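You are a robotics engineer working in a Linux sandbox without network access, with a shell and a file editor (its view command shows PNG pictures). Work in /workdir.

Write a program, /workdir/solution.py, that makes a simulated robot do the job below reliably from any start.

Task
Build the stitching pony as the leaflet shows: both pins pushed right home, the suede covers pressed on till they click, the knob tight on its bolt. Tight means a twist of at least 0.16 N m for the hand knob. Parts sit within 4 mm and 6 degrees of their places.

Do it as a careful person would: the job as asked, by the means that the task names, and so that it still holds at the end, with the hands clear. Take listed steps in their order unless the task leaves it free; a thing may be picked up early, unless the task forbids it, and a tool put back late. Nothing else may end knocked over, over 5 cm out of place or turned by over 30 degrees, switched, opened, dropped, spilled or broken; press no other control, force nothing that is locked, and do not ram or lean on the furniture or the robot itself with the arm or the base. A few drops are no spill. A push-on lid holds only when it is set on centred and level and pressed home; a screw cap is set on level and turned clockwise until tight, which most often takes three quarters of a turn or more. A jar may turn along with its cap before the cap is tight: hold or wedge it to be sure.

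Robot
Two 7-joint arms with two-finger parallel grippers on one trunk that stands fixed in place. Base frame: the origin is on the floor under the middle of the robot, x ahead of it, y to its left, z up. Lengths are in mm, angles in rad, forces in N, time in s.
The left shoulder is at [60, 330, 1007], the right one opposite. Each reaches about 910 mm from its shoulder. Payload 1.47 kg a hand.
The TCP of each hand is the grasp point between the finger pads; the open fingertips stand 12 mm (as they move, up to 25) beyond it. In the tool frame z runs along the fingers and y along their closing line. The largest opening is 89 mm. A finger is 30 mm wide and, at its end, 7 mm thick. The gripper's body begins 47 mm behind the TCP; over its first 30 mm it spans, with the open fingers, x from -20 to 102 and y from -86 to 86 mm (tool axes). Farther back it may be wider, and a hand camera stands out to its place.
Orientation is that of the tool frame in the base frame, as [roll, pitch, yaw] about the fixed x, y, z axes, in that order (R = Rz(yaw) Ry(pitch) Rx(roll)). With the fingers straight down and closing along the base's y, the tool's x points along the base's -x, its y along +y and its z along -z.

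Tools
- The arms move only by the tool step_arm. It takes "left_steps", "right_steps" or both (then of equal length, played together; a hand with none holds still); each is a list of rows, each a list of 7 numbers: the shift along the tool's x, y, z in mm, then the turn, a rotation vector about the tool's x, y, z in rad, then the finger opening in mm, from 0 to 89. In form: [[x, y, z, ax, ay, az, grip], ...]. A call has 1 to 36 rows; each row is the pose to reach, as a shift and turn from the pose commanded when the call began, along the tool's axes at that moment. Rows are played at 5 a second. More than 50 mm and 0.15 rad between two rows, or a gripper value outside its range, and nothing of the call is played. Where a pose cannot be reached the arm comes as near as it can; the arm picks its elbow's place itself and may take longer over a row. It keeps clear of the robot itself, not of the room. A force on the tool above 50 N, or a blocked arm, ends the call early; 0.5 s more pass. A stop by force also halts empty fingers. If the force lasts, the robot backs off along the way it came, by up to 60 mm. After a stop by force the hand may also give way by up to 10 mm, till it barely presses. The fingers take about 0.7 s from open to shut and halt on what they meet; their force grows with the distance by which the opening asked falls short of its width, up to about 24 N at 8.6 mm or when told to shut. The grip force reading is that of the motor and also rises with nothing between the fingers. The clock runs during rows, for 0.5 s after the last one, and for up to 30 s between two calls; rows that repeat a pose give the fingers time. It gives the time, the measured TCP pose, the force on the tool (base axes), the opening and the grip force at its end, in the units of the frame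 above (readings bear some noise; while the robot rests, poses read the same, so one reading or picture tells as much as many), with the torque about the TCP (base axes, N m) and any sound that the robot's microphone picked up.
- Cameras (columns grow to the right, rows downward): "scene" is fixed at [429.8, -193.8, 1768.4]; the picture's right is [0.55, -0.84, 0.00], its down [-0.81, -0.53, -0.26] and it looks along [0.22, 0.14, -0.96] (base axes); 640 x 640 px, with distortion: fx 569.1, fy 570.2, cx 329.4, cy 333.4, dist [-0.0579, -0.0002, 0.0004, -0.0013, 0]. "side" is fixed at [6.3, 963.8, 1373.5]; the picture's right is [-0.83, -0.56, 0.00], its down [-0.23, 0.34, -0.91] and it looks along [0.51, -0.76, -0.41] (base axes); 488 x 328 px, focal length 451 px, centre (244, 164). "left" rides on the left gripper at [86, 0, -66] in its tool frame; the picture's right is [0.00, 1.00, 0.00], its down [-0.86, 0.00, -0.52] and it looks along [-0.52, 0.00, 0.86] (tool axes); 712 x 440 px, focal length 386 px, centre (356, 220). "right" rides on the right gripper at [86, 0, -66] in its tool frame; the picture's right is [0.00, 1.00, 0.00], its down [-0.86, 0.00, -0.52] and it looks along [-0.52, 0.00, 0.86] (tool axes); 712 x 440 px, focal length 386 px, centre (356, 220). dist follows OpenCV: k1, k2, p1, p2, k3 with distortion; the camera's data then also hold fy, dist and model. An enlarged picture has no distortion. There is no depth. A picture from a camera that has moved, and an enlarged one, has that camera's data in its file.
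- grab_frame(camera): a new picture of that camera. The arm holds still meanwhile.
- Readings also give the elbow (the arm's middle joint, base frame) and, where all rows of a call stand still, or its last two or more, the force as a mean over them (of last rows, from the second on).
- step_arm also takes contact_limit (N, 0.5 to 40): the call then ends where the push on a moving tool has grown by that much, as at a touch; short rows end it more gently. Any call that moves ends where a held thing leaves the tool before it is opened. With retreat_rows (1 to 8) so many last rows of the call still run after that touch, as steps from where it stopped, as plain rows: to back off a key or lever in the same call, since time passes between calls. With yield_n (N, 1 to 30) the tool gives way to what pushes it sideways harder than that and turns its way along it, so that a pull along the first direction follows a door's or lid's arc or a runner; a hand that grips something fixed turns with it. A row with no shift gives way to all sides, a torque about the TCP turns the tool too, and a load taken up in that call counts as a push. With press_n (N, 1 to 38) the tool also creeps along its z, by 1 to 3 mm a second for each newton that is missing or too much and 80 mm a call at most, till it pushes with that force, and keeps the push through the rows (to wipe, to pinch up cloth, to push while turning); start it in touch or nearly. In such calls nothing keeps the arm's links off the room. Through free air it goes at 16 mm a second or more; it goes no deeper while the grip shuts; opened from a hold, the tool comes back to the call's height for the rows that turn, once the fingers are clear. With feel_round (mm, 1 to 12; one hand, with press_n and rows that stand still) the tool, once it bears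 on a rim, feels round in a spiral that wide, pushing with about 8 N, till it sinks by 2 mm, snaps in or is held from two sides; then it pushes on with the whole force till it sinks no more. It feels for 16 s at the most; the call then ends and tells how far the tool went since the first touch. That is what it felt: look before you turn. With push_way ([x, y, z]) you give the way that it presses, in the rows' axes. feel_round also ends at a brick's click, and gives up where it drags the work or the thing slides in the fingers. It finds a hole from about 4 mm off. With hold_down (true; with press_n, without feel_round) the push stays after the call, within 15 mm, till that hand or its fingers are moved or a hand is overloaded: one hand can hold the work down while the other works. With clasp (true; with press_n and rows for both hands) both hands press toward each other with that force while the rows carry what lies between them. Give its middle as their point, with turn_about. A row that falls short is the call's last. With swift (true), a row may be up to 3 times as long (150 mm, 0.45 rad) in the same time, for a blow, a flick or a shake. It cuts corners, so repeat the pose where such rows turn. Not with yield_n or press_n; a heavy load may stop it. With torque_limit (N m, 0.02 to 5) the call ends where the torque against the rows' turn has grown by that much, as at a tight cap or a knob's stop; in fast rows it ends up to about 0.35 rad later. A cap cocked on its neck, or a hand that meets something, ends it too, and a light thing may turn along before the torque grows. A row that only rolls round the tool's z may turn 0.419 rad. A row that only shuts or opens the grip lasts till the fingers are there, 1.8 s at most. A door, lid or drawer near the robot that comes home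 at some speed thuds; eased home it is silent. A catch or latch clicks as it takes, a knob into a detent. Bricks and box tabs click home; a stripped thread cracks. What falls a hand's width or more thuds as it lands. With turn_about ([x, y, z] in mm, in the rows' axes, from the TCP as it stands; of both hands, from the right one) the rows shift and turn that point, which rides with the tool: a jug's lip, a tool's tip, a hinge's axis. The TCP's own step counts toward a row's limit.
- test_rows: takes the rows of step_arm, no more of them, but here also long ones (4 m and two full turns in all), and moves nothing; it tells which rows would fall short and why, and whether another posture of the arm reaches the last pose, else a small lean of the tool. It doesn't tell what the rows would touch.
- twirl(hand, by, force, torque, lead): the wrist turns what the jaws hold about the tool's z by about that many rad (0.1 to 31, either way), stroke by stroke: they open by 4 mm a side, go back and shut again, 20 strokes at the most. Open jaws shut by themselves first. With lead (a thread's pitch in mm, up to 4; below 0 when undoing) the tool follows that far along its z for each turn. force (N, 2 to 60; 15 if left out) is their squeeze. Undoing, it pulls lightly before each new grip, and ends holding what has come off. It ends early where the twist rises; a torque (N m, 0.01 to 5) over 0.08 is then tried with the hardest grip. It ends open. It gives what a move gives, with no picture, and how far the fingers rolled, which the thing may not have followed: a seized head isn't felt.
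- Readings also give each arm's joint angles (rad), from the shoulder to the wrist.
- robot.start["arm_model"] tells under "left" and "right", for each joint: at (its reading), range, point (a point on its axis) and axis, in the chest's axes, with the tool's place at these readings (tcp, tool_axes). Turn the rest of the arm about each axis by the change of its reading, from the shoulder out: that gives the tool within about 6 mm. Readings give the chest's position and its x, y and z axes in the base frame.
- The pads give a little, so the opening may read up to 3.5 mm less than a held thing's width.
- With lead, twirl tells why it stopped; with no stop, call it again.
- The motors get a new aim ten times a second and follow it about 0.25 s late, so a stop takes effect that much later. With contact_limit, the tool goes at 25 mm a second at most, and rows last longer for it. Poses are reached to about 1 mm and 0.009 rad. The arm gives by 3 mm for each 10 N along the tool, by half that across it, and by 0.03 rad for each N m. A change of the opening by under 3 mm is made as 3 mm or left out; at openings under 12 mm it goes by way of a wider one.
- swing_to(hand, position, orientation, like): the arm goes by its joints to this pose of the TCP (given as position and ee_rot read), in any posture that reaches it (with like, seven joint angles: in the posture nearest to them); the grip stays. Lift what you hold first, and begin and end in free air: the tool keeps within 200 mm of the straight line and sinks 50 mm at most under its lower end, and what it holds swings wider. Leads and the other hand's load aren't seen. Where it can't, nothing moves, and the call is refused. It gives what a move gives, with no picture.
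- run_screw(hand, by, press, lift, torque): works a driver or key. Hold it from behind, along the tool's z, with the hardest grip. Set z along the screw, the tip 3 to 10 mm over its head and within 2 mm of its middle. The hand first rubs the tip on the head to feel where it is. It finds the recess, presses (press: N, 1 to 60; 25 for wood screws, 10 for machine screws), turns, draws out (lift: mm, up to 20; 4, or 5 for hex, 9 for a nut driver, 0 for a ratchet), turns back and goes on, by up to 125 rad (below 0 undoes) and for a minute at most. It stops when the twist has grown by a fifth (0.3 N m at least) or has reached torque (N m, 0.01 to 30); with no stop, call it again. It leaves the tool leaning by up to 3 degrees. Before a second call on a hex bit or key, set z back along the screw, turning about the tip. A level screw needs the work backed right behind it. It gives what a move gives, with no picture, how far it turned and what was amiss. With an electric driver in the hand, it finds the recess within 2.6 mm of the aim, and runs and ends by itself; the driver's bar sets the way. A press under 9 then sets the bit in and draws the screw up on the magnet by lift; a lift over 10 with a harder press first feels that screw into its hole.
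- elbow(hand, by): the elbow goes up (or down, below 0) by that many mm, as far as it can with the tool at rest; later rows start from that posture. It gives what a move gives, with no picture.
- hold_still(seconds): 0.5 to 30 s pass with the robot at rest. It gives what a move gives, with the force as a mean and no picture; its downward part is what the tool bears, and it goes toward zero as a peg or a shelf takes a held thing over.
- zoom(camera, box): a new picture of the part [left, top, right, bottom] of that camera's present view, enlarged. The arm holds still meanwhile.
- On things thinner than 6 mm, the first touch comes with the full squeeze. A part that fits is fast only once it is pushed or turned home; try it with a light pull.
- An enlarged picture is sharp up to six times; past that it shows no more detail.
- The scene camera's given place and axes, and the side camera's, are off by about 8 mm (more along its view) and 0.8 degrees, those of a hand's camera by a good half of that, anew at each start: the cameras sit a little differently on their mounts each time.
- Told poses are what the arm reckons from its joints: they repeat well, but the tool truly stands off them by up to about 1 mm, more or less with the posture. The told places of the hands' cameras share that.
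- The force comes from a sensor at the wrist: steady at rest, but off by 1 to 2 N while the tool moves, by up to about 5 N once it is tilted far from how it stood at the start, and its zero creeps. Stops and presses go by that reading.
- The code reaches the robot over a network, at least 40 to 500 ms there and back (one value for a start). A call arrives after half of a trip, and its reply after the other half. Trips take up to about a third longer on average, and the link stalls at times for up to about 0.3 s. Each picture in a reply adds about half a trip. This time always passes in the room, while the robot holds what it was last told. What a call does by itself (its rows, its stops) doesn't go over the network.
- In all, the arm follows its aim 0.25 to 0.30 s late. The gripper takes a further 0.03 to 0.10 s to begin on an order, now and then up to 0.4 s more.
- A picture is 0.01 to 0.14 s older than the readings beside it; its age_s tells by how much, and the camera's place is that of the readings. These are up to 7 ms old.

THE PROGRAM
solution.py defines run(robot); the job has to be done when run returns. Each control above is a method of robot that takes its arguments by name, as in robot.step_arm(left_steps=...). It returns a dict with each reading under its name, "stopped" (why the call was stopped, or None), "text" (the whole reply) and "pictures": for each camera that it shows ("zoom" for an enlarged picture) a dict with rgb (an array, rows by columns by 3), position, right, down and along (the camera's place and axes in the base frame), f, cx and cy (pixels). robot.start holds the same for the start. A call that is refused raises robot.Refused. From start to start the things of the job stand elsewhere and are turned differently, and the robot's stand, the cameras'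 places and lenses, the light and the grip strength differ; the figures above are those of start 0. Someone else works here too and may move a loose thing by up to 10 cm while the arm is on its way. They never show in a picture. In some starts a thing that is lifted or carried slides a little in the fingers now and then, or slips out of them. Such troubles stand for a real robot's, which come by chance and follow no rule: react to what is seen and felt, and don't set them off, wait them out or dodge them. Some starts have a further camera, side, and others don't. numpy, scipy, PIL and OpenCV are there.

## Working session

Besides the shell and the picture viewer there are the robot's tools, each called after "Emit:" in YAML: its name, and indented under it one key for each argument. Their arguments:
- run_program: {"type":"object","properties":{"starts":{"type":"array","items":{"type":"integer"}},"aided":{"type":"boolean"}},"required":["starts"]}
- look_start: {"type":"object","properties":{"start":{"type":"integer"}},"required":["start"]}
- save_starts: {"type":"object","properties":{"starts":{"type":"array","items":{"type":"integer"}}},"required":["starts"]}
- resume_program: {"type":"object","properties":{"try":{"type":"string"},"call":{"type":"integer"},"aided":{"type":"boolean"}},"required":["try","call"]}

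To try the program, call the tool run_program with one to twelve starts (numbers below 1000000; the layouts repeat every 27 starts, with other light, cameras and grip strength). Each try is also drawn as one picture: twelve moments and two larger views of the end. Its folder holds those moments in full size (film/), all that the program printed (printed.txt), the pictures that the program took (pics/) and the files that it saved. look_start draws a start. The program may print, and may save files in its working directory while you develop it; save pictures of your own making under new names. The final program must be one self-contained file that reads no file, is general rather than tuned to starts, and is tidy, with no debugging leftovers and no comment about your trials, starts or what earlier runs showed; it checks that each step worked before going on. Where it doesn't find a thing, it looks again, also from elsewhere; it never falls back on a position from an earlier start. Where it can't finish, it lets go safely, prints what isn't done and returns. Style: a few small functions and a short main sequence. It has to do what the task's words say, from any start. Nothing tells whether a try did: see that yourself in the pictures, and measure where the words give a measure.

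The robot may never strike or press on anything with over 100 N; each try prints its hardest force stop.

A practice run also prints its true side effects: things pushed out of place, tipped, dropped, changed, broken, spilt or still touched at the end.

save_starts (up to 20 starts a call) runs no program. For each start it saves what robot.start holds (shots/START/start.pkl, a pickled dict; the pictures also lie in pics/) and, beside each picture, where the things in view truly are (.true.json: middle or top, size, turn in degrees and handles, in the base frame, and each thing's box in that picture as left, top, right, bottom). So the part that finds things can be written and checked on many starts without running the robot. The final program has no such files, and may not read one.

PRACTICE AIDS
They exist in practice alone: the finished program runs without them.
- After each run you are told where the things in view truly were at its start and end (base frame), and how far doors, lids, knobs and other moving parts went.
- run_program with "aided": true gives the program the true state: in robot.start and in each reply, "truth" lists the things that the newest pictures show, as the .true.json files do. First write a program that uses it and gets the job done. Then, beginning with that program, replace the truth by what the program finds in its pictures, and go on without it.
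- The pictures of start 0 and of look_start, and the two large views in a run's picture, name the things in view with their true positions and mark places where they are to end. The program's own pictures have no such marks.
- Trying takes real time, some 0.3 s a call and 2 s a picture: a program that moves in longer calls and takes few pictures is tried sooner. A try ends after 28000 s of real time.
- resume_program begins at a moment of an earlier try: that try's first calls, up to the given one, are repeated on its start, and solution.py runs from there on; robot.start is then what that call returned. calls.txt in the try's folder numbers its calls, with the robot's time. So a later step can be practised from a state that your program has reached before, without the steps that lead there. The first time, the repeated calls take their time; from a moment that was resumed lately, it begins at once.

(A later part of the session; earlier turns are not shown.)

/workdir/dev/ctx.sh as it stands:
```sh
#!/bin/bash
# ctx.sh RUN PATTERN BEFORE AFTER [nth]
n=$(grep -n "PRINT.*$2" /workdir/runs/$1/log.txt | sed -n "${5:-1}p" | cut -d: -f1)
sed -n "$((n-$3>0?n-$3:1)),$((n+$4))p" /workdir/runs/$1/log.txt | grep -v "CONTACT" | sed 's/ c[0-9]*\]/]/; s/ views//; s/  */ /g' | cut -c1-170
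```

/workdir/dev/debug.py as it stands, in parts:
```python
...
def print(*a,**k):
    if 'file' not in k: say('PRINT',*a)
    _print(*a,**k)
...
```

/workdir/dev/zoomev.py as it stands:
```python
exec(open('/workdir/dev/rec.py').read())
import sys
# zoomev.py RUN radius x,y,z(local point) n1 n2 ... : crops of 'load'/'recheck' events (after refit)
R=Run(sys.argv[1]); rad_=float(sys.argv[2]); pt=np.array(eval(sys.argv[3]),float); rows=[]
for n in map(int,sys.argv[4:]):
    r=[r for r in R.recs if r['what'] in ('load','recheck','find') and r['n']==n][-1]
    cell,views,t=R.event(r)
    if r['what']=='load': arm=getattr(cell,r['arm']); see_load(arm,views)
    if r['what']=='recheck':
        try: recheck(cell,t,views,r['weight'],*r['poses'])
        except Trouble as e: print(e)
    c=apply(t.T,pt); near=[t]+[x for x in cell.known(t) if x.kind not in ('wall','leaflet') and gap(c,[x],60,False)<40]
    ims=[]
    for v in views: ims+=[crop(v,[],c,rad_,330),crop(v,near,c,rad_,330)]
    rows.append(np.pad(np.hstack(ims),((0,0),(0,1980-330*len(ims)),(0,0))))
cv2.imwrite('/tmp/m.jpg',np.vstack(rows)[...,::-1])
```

```bash
cd /workdir && bash dev/ctx.sh 036_start4 "cover isn't where" 14 14; echo ------; bash dev/ctx.sh 036_start9 "out of reach" 12 8; echo -----; bash dev/ctx.sh 036_start9 "washer isn't home" 32 25
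```

```text
[359 562s] recheck jaw d[-0. 1.1 0.3] r[-0.5 0. 0.1] share 0.84/270 3 true[-0.4 1.4 0.1]
[359 562s] load cover tool d [-0.1 0. -0.3] r [-0. -0.6 -0. ] share 0.86/307 3 true[0.1 1.3 0.3]
[360 566s] > heard: snap
[360 566s] push 32 short -0.8 side [1.1 1.5 0. ] F [-3.6 -2.1 26. ] w 54.8 FREE
[365 570s] recheck base d[ 0.1 -0.7 0.5] r[ 0.2 -0. 0.1] share 0.84/1851 3 true[0.1 0.8 0.2]
[365 570s] recheck jaw d[-0. 0. -0.] r[0. 0. 0.2] share 0.81/455 3 true[-0.3 0.3 0.2]
[365 570s] recheck cover d[-0.7 -3.7 1. ] r[-0.5 0.4 0.1] share 0.92/381 3 true[-0.4 0.2 -0.4]
[365 570s] rest cover short 0.2 fast True
[365 570s] INSTALL cover
[365 570s] LOCATE cover
[372 581s] find cover [697.7 228. 753.5] up [0.98, 0.16, -0.12] 0.87 2 true[-0.3 1. 0.5]
[372 581s] grip cover left price 7.8 w 54.5 z [-0.07, -0.2, -0.98] -> [0.0, -0.97, 0.26] local [17.3 0. 10.4]
[376 588s] recheck cover d[0. 0. 0.] r[0. 0. 0.] share 0.04/233 1 true[-22.3 -94. 6.5]
[376 588s] width 67.2 F [ 0.4 0.2 -0.1]
[376 588s] PRINT Starting this step afresh: the cover isn't where it was
[376 588s] CLEAR_HANDS
[379 596s] LOCATE base
[383 602s] find base [571. 57.4 851. ] up [-0.0, 0.0, 1.0] 0.83 2 true[-0. 0.4 82. ]
[383 602s] INSTALL cover
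[383 602s] LOCATE cover
[395 618s] find cover [722.2 323.5 746.2] up [1.0, -0.0, -0.06] 0.83 4 true[ 2.2 1.5 -0.8]
[401 630s] find cover [721.2 323.2 748.1] up [1.0, -0.0, 0.01] 0.82 2 true[1.2 1.2 1.1]
[401 630s] grip cover left price 5.8 w 54.5 z [0.01, -0.0, -1.0] -> [-0.0, -1.0, -0.0] local [17.9 -0. 22. ]
[403 636s] recheck cover d[ 0.2 -0.4 -0.2] r[-0.1 -0.3 -0.2] share 0.84/234 1 true[1.4 0.9 0.9]
[406 641s] width 52.8 F [ 0. -0.2 0.4]
[408 643s] load cover tool d [ 1.5 -0.1 -4.3] r [-0.1 -0.9 -0.3] share 0.76/214 1 true[-1.7 0.8 5.9]
[408 643s] PUT cover
[420 656s] recheck base d[-0.3 0.1 -0.3] r[-0.1 -0. 0.4] share 0.84/1809 3 true[-0.1 0.8 0.4]
[420 656s] recheck jaw d[ 1.2 0.2 -0.1] r[ 0. 0.6 -0.3] share 0.89/326 3 true[0.7 0.1 0.3]
------
[456 770s] width 27.3 F [-1. 0.2 1. ]
[458 773s] load washer tool d [-0.2 0. -0.2] r [-0. -0. -0.] share 0.89/83 1 true[-0.1 -1.2 1.3]
[458 773s] PUT washer
[460 776s] REFUSED swing_to was refused: it found no way there; nothing moved
[468 785s] recheck base d[-0.2 -0. 0.2] r[-0. -0. 0.1] share 0.82/1108 2 true[ 0.2 -0.6 -0.2]
[468 785s] recheck bolt d[-0.3 -0. -0.8] r[ 0.8 -0. -0.2] share 0.68/93 2 true[ 0. -2.6 1.1]
[468 785s] load washer tool d [-0.7 0. 0.6] r [ 0. -0.3 -0.1] share 0.90/156 2 true[ 0.2 -1. 0.2]
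[468 785s] STEADY bolt
[468 785s] grip bolt left price 7.8 w 22 z [-0.01, -0.86, -0.51] -> [-0.01, -0.86, -0.51] local [ -0. 0.1 -29.7]
[470 790s] REFUSED swing_to was refused: it found no way there; nothing moved
[471 792s] > left hand out of reach, approached as far as the arm can: row 3 (row 3: the arm would meet the other arm; short by 16.0 mm and 0.07 rad)
[471 792s] width 34.7 F [-2. 0.3 1.4]
[471 792s] PRINT Starting this step afresh: the left arm was stopped: a pose was out of reach
[471 792s] CLEAR_HANDS
[472 793s] > left hand out of reach, approached as far as the arm can: row 1 (row 1: the arm would meet the other arm; short by 4.0 mm and 0.0 rad)
[477 804s] SET_DOWN
[477 804s] PUT washer STAGE [ 588.1 -305.7 762.3] up[ 1. 0. -0.]
[478 804s] REFUSED swing_to was refused: it found no way there; nothing moved
[481 810s] recheck parts board d[-0.4 -0.5 0.4] r[ 0. -0. 0.2] share 0.74/135 1 true[-0.7 -1.9 0.1]
[481 810s] load washer tool d [-0.1 0. -0.1] r [-0. 0.2 -0. ] share 0.89/83 1 true[-0.7 -0.8 0.2]
-----
[553 906s] recheck washer d[-0.8 0.1 0. ] r[ 0. -0. -0.2] share 0.89/90 1 true[-0.7 -1. -0.2]
[556 911s] width 26.9 F [-1. 0. 0.4]
[558 914s] load washer tool d [-0.3 0. -0.3] r [-0. 0.3 0. ] share 0.87/84 1 true[-0.7 -0.8 0.1]
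[558 914s] PUT washer
[567 925s] recheck base d[-0.3 1.3 1.7] r[-0.1 -0.1 0. ] share 0.83/1921 3 true[ 0.7 -0.2 0.3]
[567 925s] recheck bolt d[ 0.4 0.7 -1.6] r[ 1.5 -0. 0.6] share 0.79/156 3 true[ 1.1 -1.4 0.8]
[567 925s] load washer tool d [-0.1 0. 0.1] r [-0. -0.1 0. ] share 0.85/158 3 true[ 0.2 -0.2 0.1]
[567 925s] STEADY bolt
[567 925s] grip bolt left price 6.3 w 22 z [-0.0, -0.85, -0.52] -> [-0.0, -0.85, -0.52] local [ -0. 0.1 -29.7]
[570 931s] recheck bolt d[-0.1 0. -0.7] r[-0.8 -0. 0.1] share 0.66/53 1 true[ 1. -1.4 0.1]
[573 937s] width 21.4 F [-0.2 -0.8 3.3]
[576 937s] recheck base d[ 0. -0.2 -0.5] r[-0.1 -0. 0. ] share 0.84/1438 3 true[ 0.8 -0.3 -0.2]
[576 937s] recheck bolt d[ 0.5 0.6 -1. ] r[ 1. -0. 0.8] share 0.82/137 3 true[ 1.2 -1.5 0.8]
[576 937s] load washer tool d [-0. 0. 0.] r [-0. 0.1 0. ] share 0.84/97 3 true[ 0.2 -0.1 0.2]
[578 943s] push 6 short 19.2 side [ 0.5 -0. 0.3] F [-0.7 0.5 -0.3] w 26.9 stopped
[582 944s] recheck base d[ 0.2 -0.2 -0. ] r[-0. -0. -0.] share 0.84/1388 3 true[ 1. -0.5 -0.2]
[582 944s] recheck bolt d[ 0.1 0. -0.7] r[ 0.8 -0. 0.1] share 0.81/85 3 true[-0. -4.3 1.1]
[582 944s] load washer tool d [ 0. 0. -0.] r [-0. 0. 0.] share 0.83/54 3 true[-0. -0.5 0.5]
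[584 950s] push 6 short 16.4 side [ 0.5 -0. 0.4] F [-0.4 0.8 -0.1] w 26.9 stopped
[588 951s] recheck base d[-0.1 0.4 0.1] r[ 0. -0. 0.1] share 0.83/1408 3 true[ 0.9 -0.1 -0.1]
[588 951s] recheck bolt d[ 0.1 0. -0.7] r[ 0.9 -0. 0.1] share 0.80/81 3 true[-0.2 -5.9 1.2]
[588 951s] load washer tool d [ 0.1 0. -0.1] r [-0. 0.2 0. ] share 0.80/51 3 true[ 0.1 -0.8 1.1]
[590 958s] push 6 short -4.5 side [ 0.3 -0. -0.1] F [-0.4 -2.5 1.2] w 26.9 FREE
[593 958s] recheck base d[ 1.4 1.8 -0.7] r[-0.7 0.1 -0.1] share 0.72/1538 3 true[ 2.3 -1.3 -0.8]
[593 958s] recheck bolt d[-0. 0. -0.2] r[ 0.4 -0. -0.1] share 0.77/70 3 true[ 1.2 -2.9 1.1]
[593 958s] load washer tool d [-0. -0. -0.] r [0. 0. 0.] share 0.40/14 3 true[ 0.2 -0.2 1.4]
[600 966s] recheck base d[-2. 1. 0.6] r[ 0.8 -0.1 -0.4] share 0.83/2089 3 true[ 1.2 -1.3 -0.2]
[600 966s] recheck bolt d[ 0.5 0. -0.7] r[ 0.6 -0. 0.4] share 0.67/158 3 true[ 0.5 -2.1 1.1]
[600 966s] recheck washer d[-0.2 -4.8 0.7] r[ 0.4 0. -0.3] share 0.87/75 3 true[ 0. -3. 2.1]
[600 966s] rest washer short 3.8 fast False
[600 966s] PRINT Starting this step afresh: the washer isn't home
[600 966s] CLEAR_HANDS
[605 981s] LOCATE base
[611 988s] find base [ 521.4 -110.2 848.9] up [-0.0, -0.0, 1.0] 0.77 2 true[ 1.4 -2.2 79.9]
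[611 988s] INSTALL washer
[611 988s] LOCATE washer
[616 995s] find washer [ 521.5 -143.7 861.4] up [-0.35, -0.94, -0.03] 0.90 2 true[ 0.5 0.3 -1.6]
[616 995s] checkpoint 616
[616 995s] INSTALL knob
[616 995s] LOCATE knob
[624 1009s] find knob [ 593.8 -354.7 763. ] up [0.01, 0.03, 1.0] 0.79 2 true[-0.2 -0.7 1. ]
[624 1009s] grip knob right price 8.2 w 35.8 z [-0.04, 0.0, -1.0] -> [0.02, 1.0, 0.0] local [-0. 0. 27.1]
[627 1016s] recheck knob d[ 0.2 -0. -0.1] r[ 0.1 -0.2 0. ] share 0.80/166 1 true[ 0. -0.7 0.9]
[630 1021s] width 35.9 F [-0.9 -0.2 0.3]
[632 1023s] load knob tool d [ 0.2 -0. 0.3] r [-0. 0.6 0. ] share 0.73/151 1 true[ 0.4 -0.8 0.2]
[632 1023s] PUT knob
[644 1040s] recheck base d[-0.8 1.7 2.2] r[0.1 0. 0.1] share 0.81/1968 3 true[ 0.6 -0.4 0.9]
[644 1040s] recheck bolt d[ 0.6 0. -0.7] r[ 0.8 -0. 0.7] share 0.71/160 3 true[ 0.2 -1.8 2.2]
[644 1040s] load knob tool d [ 0.2 0. -0.1] r [-0. 0.6 0. ] share 0.64/327 3 true[-0.4 0.1 0.9]
[644 1040s] STEADY bolt
[644 1040s] grip bolt left price 7.9 w 22 z [-0.01, -0.86, -0.51] -> [-0.01, -0.86, -0.51] local [ -0. 0.1 -29.7]
[650 1052s] recheck bolt d[ 0.3 -0. -0.8] r[-0.9 0. -0.3] share 0.57/53 1 true[ 0.5 -1.8 1.4]
[653 1057s] width 21.4 F [-0.3 -0.6 1.8]
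[656 1057s] recheck base d[ 0.1 0. -1. ] r[-0.2 -0. -0. ] share 0.76/1322 3 true[ 0.7 -0.3 -0.1]
[656 1057s] recheck bolt d[ 0.7 -0.1 -0.7] r[ 0.6 -0. 0.7] share 0.81/149 3 true[ 0.3 -0.4 1.3]
[656 1057s] load knob tool d [ 1.1 0.1 -0.8] r [-0.6 0.7 0.7] share 0.74/267 3 true[-0.3 -0.7 2. ]
```

```bash
cd /workdir && bash dev/ctx.sh 036_start14 "bolt doesn't go in" 82 2 | grep -v "recheck base" | cut -c1-130; 
```

```text
[392 667s] rest cover short 0.7 fast True
[392 667s] checkpoint 392
[392 667s] INSTALL bolt
[392 667s] LOCATE bolt
[402 684s] find bolt [544.5 205.5 762.2] up [0.68, -0.73, -0.04] 0.61 2 true[-5.5 -0.5 -2.8]
[402 684s] grip bolt left price 7.1 w 22 z [0.03, -0.22, -0.98] -> [0.69, -0.25, -0.68] local [ 12.1 -12.1 -22.5]
[405 693s] recheck bolt d[ 1.3 0.1 -0.1] r[-0.1 -0. -0. ] share 0.42/147 1 true[-4.3 -0.5 -2.9]
[408 698s] width 22.1 F [-0.3 -0.4 0.8]
[410 701s] load bolt tool d [-0.6 2.3 -3.4] r [-0.7 -2.4 -2. ] share 0.74/137 1 true[ 0.5 -0.2 0.4]
[410 701s] PUT bolt
[416 708s] recheck jaw d[-0. 0.2 -0.1] r[-0.1 -0. -0.1] share 0.87/141 2 true[-0.5 1.1 0.2]
[416 708s] load bolt tool d [-0.1 -0. -0.3] r [ 0. -0.2 0. ] share 0.67/310 2 true[-0.2 -0.2 1. ]
[416 708s] STEADY base
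[416 708s] grip base right price 4.9 w 75.5 z [-0.01, 0.71, -0.71] -> [-0.01, 0.71, -0.71] local [35.4 0. 51.4]
[424 724s] width 75.9 F [-1. 0.1 0.8]
[427 724s] recheck jaw d[0. 0.3 0. ] r[-0.2 0.1 -0. ] share 0.91/80 3 true[0.2 0.6 0.2]
[427 724s] load bolt tool d [ 0.2 -0.1 0.2] r [0. 0.3 0.1] share 0.67/330 3 true[-0.1 -0.3 0.8]
[430 740s] push 6 short 5.1 side [ 0.6 0. -0.7] F [-1.2 0.3 -0.8] w 22.1 stopped
[434 742s] recheck jaw d[-0. 0.2 0. ] r[-0.1 -0. 0. ] share 0.88/112 3 true[0.2 1.2 0.2]
[434 742s] load bolt tool d [-0. -0. -0.2] r [ 0. -0.1 0. ] share 0.61/138 3 true[0.1 0.5 0.8]
[436 747s] push 6 short 5.2 side [0.5 0. 0.4] F [-1.3 0.5 -0.5] w 22.1 stopped
[440 748s] recheck jaw d[-0. 0.1 0. ] r[-0.1 -0. 0. ] share 0.90/108 3 true[-0.4 0.9 0.1]
[440 748s] load bolt tool d [ 0. 0. -0.1] r [-0. -0.1 -0. ] share 0.63/138 3 true[ 0. -0.2 0.7]
[442 754s] push 6 short 5.4 side [ 0.5 0. -0.7] F [-1.3 0.3 -0.7] w 22.1 stopped
[446 755s] recheck jaw d[-0. 0.2 -0. ] r[-0.1 0. -0.1] share 0.91/110 3 true[0.2 1.2 0.2]
[446 755s] load bolt tool d [ 0.3 0. -0. ] r [-0. 0.2 -0. ] share 0.63/126 3 true[0.7 0.3 1.2]
[448 760s] push 6 short 5.0 side [ 0.7 0. -0.3] F [-1. 0.2 -0.6] w 22.1 stopped
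[452 762s] recheck jaw d[-0.1 0.2 0. ] r[-0.2 -0. -0.1] share 0.90/107 3 true[-0.2 1.3 0.1]
[452 762s] load bolt tool d [ 0.3 0. -0.2] r [-0. 0. -0.] share 0.64/126 3 true[-0.2 0.9 0.6]
[454 767s] push 6 short 5.4 side [0.5 0. 0.3] F [-1.1 0.5 -0.9] w 21.6 stopped
[458 768s] recheck jaw d[-0. 0.2 -0. ] r[-0.2 0. -0. ] share 0.91/106 3 true[-0.3 1.4 0.1]
[458 768s] load bolt tool d [ 0.2 -0. -0.2] r [-0. -0. 0.] share 0.64/131 3 true[0.3 0.4 1.5]
[460 774s] push 6 short 6.1 side [ 0.8 -0. -0.1] F [-1.1 1.1 -0.4] w 21.6 stopped
[464 775s] recheck jaw d[-0.1 0.1 -0. ] r[-0.1 0. -0. ] share 0.91/109 3 true[-0.6 1. 0.1]
[464 775s] load bolt tool d [ 0.1 0. -0. ] r [-0. 0.1 -0. ] share 0.67/127 3 true[0.1 1. 2. ]
[466 780s] push 6 short 7.0 side [ 0.3 -0. -0.5] F [-1.1 0.6 -0.7] w 21.6 stopped
[470 782s] recheck jaw d[-0.1 0.2 -0. ] r[-0.2 0. -0.1] share 0.90/110 3 true[0. 1.2 0. ]
[470 782s] load bolt tool d [ 0.1 0. -0. ] r [-0. 0.1 -0. ] share 0.67/123 3 true[-0.1 1.5 1. ]
[472 787s] push 6 short 6.8 side [ 0.5 -0. -0.1] F [-1. 0.7 -0.5] w 21.6 stopped
[476 788s] recheck jaw d[-0.1 0.2 0. ] r[-0.1 -0. 0. ] share 0.91/104 3 true[-0. 1.2 -0. ]
[476 788s] load bolt tool d [ 0. -0. -0.4] r [ 0. -0.3 0. ] share 0.68/124 3 true[-0.3 1.4 1.8]
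[478 794s] push 6 short 7.4 side [ 0.6 -0. 0.3] F [-1.3 0.7 0.2] w 21.6 stopped
[482 795s] recheck jaw d[-0. 0.1 0. ] r[-0.1 0. -0.1] share 0.91/107 3 true[-0.7 0.7 0.1]
[482 795s] load bolt tool d [-0. -0. -0.1] r [ 0. -0.1 0. ] share 0.67/125 3 true[-0.1 0.9 1.2]
[484 800s] push 6 short 7.4 side [ 0.2 -0. 0.3] F [-1.3 0.3 -0.7] w 21.6 stopped
[488 802s] recheck jaw d[-0.1 0. -0. ] r[-0.1 -0. -0.2] share 0.91/104 3 true[-0.1 1.1 0. ]
[488 802s] load bolt tool d [ 0.1 -0. -0.3] r [ 0. -0.2 0. ] share 0.68/122 3 true[-0.5 1.2 1.9]
[490 806s] push 6 short 8.2 side [0.2 0. 0.7] F [-0.5 0.7 -0.1] w 21.6 stopped
[494 808s] recheck jaw d[-0.1 0.1 -0. ] r[-0.1 0. -0.2] share 0.90/104 3 true[-0.8 1.2 0.1]
[494 808s] load bolt tool d [-0. -0. -0.3] r [ 0. -0.3 0. ] share 0.68/122 3 true[-0.1 1.5 1.1]
[496 813s] push 6 short 7.2 side [ 0.4 -0. 0.3] F [-1.1 0.8 0. ] w 21.6 stopped
[500 814s] recheck jaw d[ 0. -0.2 -0. ] r[ 0.1 -0. 0. ] share 0.86/121 3 true[-0.3 1.4 -0. ]
[500 814s] load bolt tool d [-0. 0. -0.1] r [ 0. -0.1 0. ] share 0.67/123 3 true[0.1 1.4 1. ]
[502 819s] push 6 short 8.1 side [0.1 0. 0.6] F [-0.9 0.5 0.1] w 21.6 stopped
[504 825s] PRINT Starting this step afresh: the bolt doesn't go in
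[504 825s] CLEAR_HANDS
[508 833s] SET_DOWN
```

```bash
cd /workdir && bash dev/ctx.sh 036_start14 "washer sits askew" 22 2 | cut -c1-150; echo ----; bash dev/ctx.sh 036_start17 "pin sits askew" 24 2 | cut -c1-150; echo ----; bash dev/ctx.sh 036_start17 "pin sits askew" 20 22 2 | cut -c1-150
```

```text
[568 936s] recheck bolt d[-1.9 4.2 -0. ] r[-0.6 0. 0.2] share 0.76/154 3 true[-0.3 -0.2 1.8]
[568 936s] rest bolt short 1.2 fast False
[568 936s] checkpoint 568
[568 936s] INSTALL washer
[568 936s] LOCATE washer
[574 948s] find washer [ 621.3 -313. 759.9] up [0.91, -0.41, 0.05] 0.74 2 true[ 1.3 3. -3.1]
[574 948s] grip washer right price 11.8 w 27.4 z [0.07, -0.06, -1.0] -> [0.94, -0.01, -0.34] local [21.7 -7.9 12. ]
[578 956s] recheck washer d[ 0. -0.9 -0.6] r[ 0.2 -0. 0.1] share 0.83/91 1 true[ 1.3 2.1 -3.7]
[581 962s] width 27.6 F [1.4 0.4 3.1]
[583 964s] load washer tool d [0.9 0. 1.1] r [-0. 0.9 -0. ] share 0.80/91 1 true[ 0.8 3. -2.8]
[583 964s] PUT washer
[585 968s] REFUSED swing_to was refused: it found no way there; nothing moved
[592 979s] recheck base d[ 0.3 -0.6 -0.8] r[-0.6 -0.1 -0.2] share 0.80/2018 3 true[ 0.2 0.1 -0.4]
[592 979s] recheck bolt d[ 0.2 0.1 -0.7] r[ 0.8 -0. 0.2] share 0.74/153 3 true[ 0.1 -1.2 1. ]
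[592 979s] load washer tool d [ 2.8 0.3 -1.9] r [-0.3 -1.5 -0.3] share 0.76/113 3 true[0.8 1. 0.3]
[592 979s] STEADY bolt
[592 979s] grip bolt left price 6.4 w 22 z [-0.01, -0.86, -0.51] -> [-0.01, -0.86, -0.51] local [ -0. 0.1 -29.7]
[595 987s] recheck bolt d[ 0.5 0. -0.1] r[-0. 0. -0.5] share 0.58/57 1 true[ 0.6 -1.1 0.9]
[598 992s] width 22.1 F [-1.4 0.6 0.2]
[601 992s] recheck base d[-0.2 -0.1 -0.1] r[-0.1 0. 0.1] share 0.82/1463 3 true[ 0.1 0. -0.4]
[601 992s] recheck bolt d[ 0.3 0.2 -0.8] r[ 0.9 -0. 0.2] share 0.81/134 3 true[ 0.1 -1. 0.9]
[601 992s] load washer tool d [ 1.3 0.2 -1.2] r [-0.1 -2.9 -0.5] share 0.89/102 3 true[-0.5 -0.5 0.5]
[602 996s] PRINT Starting this step afresh: the washer sits askew in the hand
[602 996s] CLEAR_HANDS
[607 1005s] SET_DOWN
----
[206 312s] rest jaw short 0.3 fast False
[206 312s] checkpoint 206
[206 312s] INSTALL pin
[206 312s] LOCATE pin
[213 326s] find pin [640.5 290.4 765.1] up [1.0, 0.04, -0.0] 0.84 2 true[0.5 0.4 0.1]
[213 326s] grip pin left price 5.0 w 18 z [-0.07, -0.5, -0.87] -> [0.15, -0.5, -0.85] local [ 14.7 0. -27.6]
[217 333s] recheck pin d[-0.3 0.1 -0.2] r[-0. 0. 0.2] share 0.77/133 1 true[ 0.2 0.5 -0.1]
[220 338s] width 17.8 F [-0.1 0.1 1.1]
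[222 340s] load pin tool d [-0.2 0. -0.3] r [-0. -0.2 -0. ] share 0.81/82 1 true[0.7 1.2 0. ]
[222 340s] PUT pin
[231 349s] recheck base d[-0.3 0.2 -0.5] r[ 0.2 -0.1 -0. ] share 0.88/1605 3 true[ 1.2 1.1 -0.5]
[231 349s] load pin tool d [ 0.1 0.1 -0. ] r [-0. 0.2 -0.1] share 0.90/359 3 true[ 1.1 0.9 -0.4]
[231 349s] STEADY base
[231 349s] grip base right price 4.8 w 75.5 z [-0.0, 0.71, -0.71] -> [-0.0, 0.71, -0.71] local [35.4 0. 51.4]
[237 360s] recheck base d[-0.8 0.2 -0.2] r[0.1 0.3 0. ] share 0.94/324 1 true[ 0.4 1.3 -0.7]
[240 365s] width 75.9 F [ 0.7 -1.5 0.4]
[243 365s] recheck base d[0.2 0.3 0.1] r[-0.1 -0.2 -0.2] share 0.86/1078 3 true[ 0.6 0.6 -0.6]
[243 365s] load pin tool d [-0.2 0. -0. ] r [ 0. -0.1 0. ] share 0.90/229 3 true[ 1.1 0.8 -0.3]
[246 380s] push 6 short -2.0 side [0.5 0. 0.2] F [0.5 0.7 2.2] w 17.8 stopped
[249 380s] recheck base d[ 0.8 -2.4 0.3] r[ 0. -0.1 -0.1] share 0.87/1063 3 true[ 0.4 0.2 -0.4]
[249 380s] load pin tool d [ 8.6 -0.1 10.7] r [-0.1 18.3 0.1] share 0.76/95 3 true[ 2.9 3.5 -13.4]
[253 383s] recheck base d[-0.2 0.3 -0. ] r[-0. -0. 0.1] share 0.87/1058 3 true[ 0.2 0.5 -0.4]
[253 383s] load pin tool d [-0.1 0. -0.1] r [-0. -0.1 -0. ] share 0.75/95 3 true[ 2.9 2.5 -13.2]
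[254 388s] PRINT Starting this step afresh: the pin sits askew in the hand
[254 388s] CLEAR_HANDS
[258 396s] SET_DOWN
----
[269 415s] LOCATE pin
[277 427s] find pin [613.6 56.5 762. ] up [0.99, -0.14, 0.01] 0.92 2 true[0.6 0.5 0. ]
[277 427s] grip pin left price 5.0 w 18 z [0.11, -0.51, -0.85] -> [0.15, -0.5, -0.85] local [ 14.7 0. -27.6]
[279 431s] recheck pin d[ 0.2 0.1 -0.3] r[-0.1 0. -0.1] share 0.87/150 1 true[ 0.8 0.7 -0.3]
[282 436s] width 17.5 F [-0.1 -0.5 2.9]
[284 438s] load pin tool d [-0.1 0.1 -0.2] r [-0.1 -0.1 -0.1] share 0.80/81 1 true[ 0.9 1.4 -0.1]
[284 438s] PUT pin
[292 445s] recheck base d[-0.5 -0.8 -0.1] r[-0.3 -0.1 -0. ] share 0.86/1635 3 true[0.3 0.7 0.1]
[292 445s] load pin tool d [-0. 0.1 -0.2] r [-0.1 0.1 -0.1] share 0.90/359 3 true[0.8 1.6 0.2]
[292 445s] STEADY base
[292 445s] grip base right price 4.8 w 75.5 z [0.0, 0.7, -0.71] -> [0.0, 0.7, -0.71] local [35.4 0. 51.4]
[298 456s] recheck base d[-0.6 0.3 -1. ] r[0.5 0.2 0.1] share 0.94/323 1 true[-0.4 1. -0.9]
[301 461s] width 75.9 F [-0.2 -0.6 1.1]
[304 461s] recheck base d[ 0.1 -0.4 0.4] r[-0.1 -0.1 -0.2] share 0.85/1074 3 true[-0.2 0.6 -0.4]
[304 461s] load pin tool d [-0.3 -0. 0.3] r [0. 0.1 0. ] share 0.89/230 3 true[0.4 0.9 0.1]
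[307 476s] push 6 short -1.8 side [ 0.7 0. -0.4] F [-0.7 4.5 1.7] w 17.5 FREE
[310 476s] recheck base d[ 1.1 -2. 0.1] r[ 0. -0. -0.4] share 0.85/1059 3 true[ 0.9 0.5 -0.3]
[310 476s] load pin tool d [ 8.6 0.1 10.8] r [-0.1 18.5 -0.1] share 0.77/95 3 true[ 3. 3.4 -13.4]
[314 479s] recheck base d[-0.6 0.6 -0.2] r[-0. 0. 0.1] share 0.85/1058 3 true[ 0.3 0.2 -0.5]
[314 479s] load pin tool d [ 0.3 -0. 0.3] r [0. 0.3 0. ] share 0.76/95 3 true[ 3.4 3.1 -14. ]
[315 485s] PRINT Starting this step afresh: the pin sits askew in the hand
[315 485s] CLEAR_HANDS
[319 493s] SET_DOWN
[323 502s] LOCATE base
[330 513s] find base [601.6 -47.4 848. ] up [0.0, 0.0, 1.0] 0.83 2 true[ 0.6 1.6 79. ]
[330 513s] INSTALL pin
[330 513s] LOCATE pin
[337 525s] find pin [613.8 55.5 760.9] up [0.97, -0.24, 0.0] 0.89 2 true[ 0.8 0.5 -1.1]
[337 525s] grip pin left price 5.2 w 18 z [0.2, -0.5, -0.84] -> [0.15, -0.5, -0.85] local [ 14.7 0. -27.6]
[339 529s] recheck pin d[-0.2 -0.3 0.6] r[-0.2 0. 0.1] share 0.87/150 1 true[ 0.6 0.2 -0.5]
[342 534s] width 17.5 F [-0.2 -0.3 1. ]
[344 536s] load pin tool d [-0.3 0.1 -0.5] r [-0. -0.6 -0.1] share 0.79/83 1 true[ 0.7 -0.4 -0.6]
[344 536s] PUT pin
[352 544s] recheck base d[-0.4 -0.8 0. ] r[-0.3 -0.1 -0. ] share 0.87/1622 3 true[ 0.3 0.8 -0. ]
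[352 544s] load pin tool d [ 1. 0. -1.3] r [0. 0.6 0.1] share 0.90/364 3 true[1.1 1.7 0.6]
[352 544s] STEADY base
[352 544s] grip base right price 4.8 w 75.5 z [0.0, 0.7, -0.71] -> [0.0, 0.7, -0.71] local [35.4 0. 51.4]
[358 555s] recheck base d[-0.5 0.4 -0.9] r[0.5 0.2 0.1] share 0.94/323 1 true[-0.2 1.2 -0.9]
[361 560s] width 75.9 F [ 0.3 -0.4 0.1]
[364 560s] recheck base d[ 0.1 -0.5 0.4] r[-0.1 -0.1 -0.1] share 0.86/1074 3 true[-0.1 0.7 -0.5]
[364 560s] load pin tool d [-0.2 0. 0.2] r [-0. -0. -0.] share 0.88/227 3 true[1. 1.3 0.6]
[367 574s] push 6 short -2.0 side [ 0.7 -0. 0.1] F [-1.1 4.4 1.8] w 17.5 FREE
```

```bash
cd /workdir && bash dev/ctx.sh 036_start1 "jaw doesn't go in" 66 62 | cut -c1-130 | awk 'NR<=22 || (NR>62 && NR<84) || NR>118'; cat dev/truth.py dev/pics.py
```

```text
[170 280s] push 6 short -0.9 side [-0.2 -0.3 -0. ] F [-0.4 0.1 0.6] w 50.0 stopped
[173 280s] recheck base d[-0.3 -0.3 -1.4] r[0.1 0.1 0.3] share 0.89/891 3 true[-1.2 0.2 -0.6]
[173 280s] load jaw tool d [ 0.5 0.6 -0.3] r [ 0.2 0.2 -0.3] share 0.81/380 3 true[-0.6 0.8 -0.3]
[178 284s] recheck base d[ 0.1 -0.3 -0. ] r[-0. -0. 0.2] share 0.90/993 3 true[-1.1 -0.1 -0.7]
[178 284s] recheck jaw d[ 0.9 -0.9 -0.1] r[ 0.3 0.3 -0. ] share 0.85/534 3 true[-0.8 0.9 -0.4]
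[178 284s] rest jaw short 0.2 fast False
[178 284s] INSTALL jaw
[178 284s] LOCATE jaw
[186 298s] find jaw [720.4 354. 845.3] up [-0.01, 0.0, 1.0] 0.83 2 true[0.4 1. 1.3]
[186 298s] grip jaw left price 2.5 w 50 z [0.0, -0.49, -0.87] -> [0.01, -0.5, -0.87] local [ -3.2 0. 120.6]
[190 304s] recheck jaw d[ 0.4 -0.9 0.1] r[-0.2 0.2 -0.1] share 0.83/168 1 true[0.8 0.1 1.4]
[193 309s] width 50.0 F [-0.1 -0.4 -0.2]
[195 311s] load jaw tool d [-0. -0. 0.2] r [ 0.2 -0.2 -0.1] share 0.90/125 1 true[ 0.6 -0.1 0.1]
[195 311s] PUT jaw
[201 318s] recheck base d[1.7 1.6 0.9] r[0. 0. 0.] share 0.88/766 2 true[0.6 1.5 0.2]
[201 318s] load jaw tool d [ 1.4 -0.2 -1.4] r [ 0.4 -0.5 0.1] share 0.79/269 2 true[0.3 2. 1.3]
[203 324s] push 6 short 32.4 side [ 0.1 -0.2 0. ] F [-0.1 -1.1 -0.3] w 50.0 stopped
[206 325s] recheck base d[ 0.1 -0.1 0.1] r[-0. -0. -0.1] share 0.87/729 2 true[0.7 1.4 0.3]
[206 325s] load jaw tool d [-0.5 -0. 0.7] r [0.5 0.2 1. ] share 0.81/280 2 true[0.6 0.3 0.9]
[208 329s] push 6 short 33.0 side [-0.2 0.3 -0. ] F [ 0.3 -0.5 0. ] w 50.0 stopped
[211 330s] recheck base d[-0.1 0.3 -0.1] r[0. 0. 0.] share 0.87/735 2 true[0.7 1.7 0.2]
[211 330s] load jaw tool d [ 0.1 -0. -0.1] r [ 0. -0.1 0. ] share 0.79/283 2 true[0.7 1.3 0.6]
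[285 417s] push 6 short 29.0 side [-0.2 0.1 0. ] F [-0.1 -0.8 0. ] w 50.0 stopped
[289 418s] recheck jaw board d[ 0.2 -0.6 0.3] r[ 0.1 -0. -0.2] share 0.80/514 3 true[0.7 0.9 1.1]
[289 418s] load jaw tool d [-0.5 0. 0.5] r [-0.1 0.2 -0. ] share 0.74/520 3 true[1. 0.5 0.6]
[291 423s] push 6 short 27.5 side [ 0.3 -0.1 -0. ] F [ 0.4 -0.6 0.2] w 50.0 stopped
[295 424s] recheck jaw board d[-0.2 0.6 -0.3] r[0. 0.1 0.2] share 0.81/509 3 true[0.6 1.6 0.8]
[295 424s] load jaw tool d [ 0.4 -0. -0.4] r [ 0.1 -0.1 -0. ] share 0.72/510 3 true[1.3 0.9 0.8]
[297 428s] push 6 short 29.2 side [0. 0.3 0. ] F [-0.2 -0.6 0.2] w 50.0 stopped
[301 429s] recheck jaw board d[ 0.2 0. -0.1] r[0. 0. 0.1] share 0.81/515 3 true[0.8 1.6 0.7]
[301 429s] load jaw tool d [ 0.1 -0. -0.1] r [-0. -0. 0.] share 0.72/516 3 true[0.9 1.1 0.9]
[303 434s] push 6 short 28.5 side [-0.1 0.2 0. ] F [ 0.2 -0.8 -0.1] w 50.0 stopped
[307 435s] recheck jaw board d[-0. 0.1 -0.1] r[0. 0. 0.] share 0.80/513 3 true[0.7 1.7 0.6]
[307 435s] load jaw tool d [-0. -0. 0.] r [ 0. 0. -0.] share 0.69/521 3 true[1.2 0.7 1.2]
[309 439s] push 6 short 29.4 side [ 0.5 0.1 -0. ] F [ 0.1 -0.5 -0.1] w 50.0 stopped
[313 440s] recheck jaw board d[-0.1 -0. 0. ] r[ 0. 0. -0.1] share 0.82/517 3 true[0.6 1.6 0.6]
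[313 440s] load jaw tool d [ 0.1 -0. -0.1] r [ 0. 0. -0.] share 0.71/512 3 true[0.9 0.3 0.6]
[315 445s] push 6 short 28.7 side [0.3 0.7 0. ] F [ 0.4 -0.9 -0.1] w 50.0 stopped
[319 446s] recheck jaw board d[0.1 0.1 0. ] r[0. 0. 0.] share 0.81/508 3 true[0.8 1.7 0.6]
[319 446s] load jaw tool d [-0.1 0. 0. ] r [-0.1 -0.1 0. ] share 0.71/505 3 true[0.7 0.5 0.8]
[321 450s] push 6 short 29.8 side [-0.4 -0.1 0. ] F [-0.1 -0.6 -0.4] w 50.0 stopped
[325 451s] recheck jaw board d[-0.1 -0.3 0.2] r[-0. 0. -0.] share 0.81/515 3 true[0.7 1.5 0.8]
[325 451s] load jaw tool d [-0.1 0. 0.1] r [-0. 0.1 -0. ] share 0.73/514 3 true[0.7 1. 0.6]
NAMES={'pony base':'base','spacer block':'spacer','pony jaw':'jaw','red headed pin':'pin','carriage bolt':'bolt','wide washer':'washer','reel post':'post','waxed thread reel':'reel','round wax cake':'wax','suede jaw cover':'cover','hand knob':'knob','pony jaw board':'jaw board','jaw board':'jaw board','pony parts board':'parts board'}
def from_truth(ts):
    out=[]
    for t in ts:
        k=NAMES.get(t['name'])
        if not k: continue
        sh=SHAPES[k]; c=np.array(t['centre']); R=turn(rad(t['yaw'])*Z)
        if t['tilt']>45:
            if k in('pin','bolt'): R=frame(X,Z)
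            elif k=='washer': R=frame(Y,Z)
            elif k=='cover': R=frame(np.cross(Z,across(t['yaw'])) if 0 else X,Z)
        if 'board' in k: out.append(Thing(k,shift(c[0],c[1],740)@R)); continue
        out.append(Thing(k,shift(c)@R@shift(-sh.middle)))
    return out
exec(open('/workdir/dev/sv.py').read())
def picture(run,name):
    j=json.load(open(f'/workdir/runs/{run}/pics/{name}.json')); j['rgb']=cv2.imread(f'/workdir/runs/{run}/pics/{name}.png')[...,::-1]; return j
def crop(v,things,centre,radius,size=450,gamma=0.7,hide=()):
    c,z=v.project(centre); h=radius*v.f/z; s=size/(2*h); M=np.array([[s,0,size/2-s*c[0]],[0,s,size/2-s*c[1]]])
    im=cv2.warpAffine(np.clip(255*(v.rgb/255.)**gamma,0,255).astype(np.uint8),M,(size,size),flags=cv2.INTER_CUBIC)
    for t,col in zip(things,((0,255,0),(255,0,255),(0,200,255),(255,255,0))*5):
        P=apply(t.T,t.shape.outline(apply(inv(t.T),v.eye))[:,:3])
        if not len(P): continue
        P=P[in_sight(P,v.eye,[o for o in (*things,*hide,*v.blockers) if o is not t])]; uv,z=v.project(P)
        for u in uv[z>20]@M[:,:2].T+M[:,2]:
            if abs(u).max()<5000: cv2.circle(im,(int(u[0]*16),int(u[1]*16)),18,col,-1,cv2.LINE_AA,4)
    return im
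```

```bash
cd /workdir && export OMP_NUM_THREADS=1 OPENBLAS_NUM_THREADS=1 && python3 dev/zoomev.py 036_start1 42 0,0,0 201 206 289 && python3 -c "
import cv2;im=cv2.imread('/tmp/m.jpg');print(im.shape)"
```

```text
(990, 1980, 3)
```

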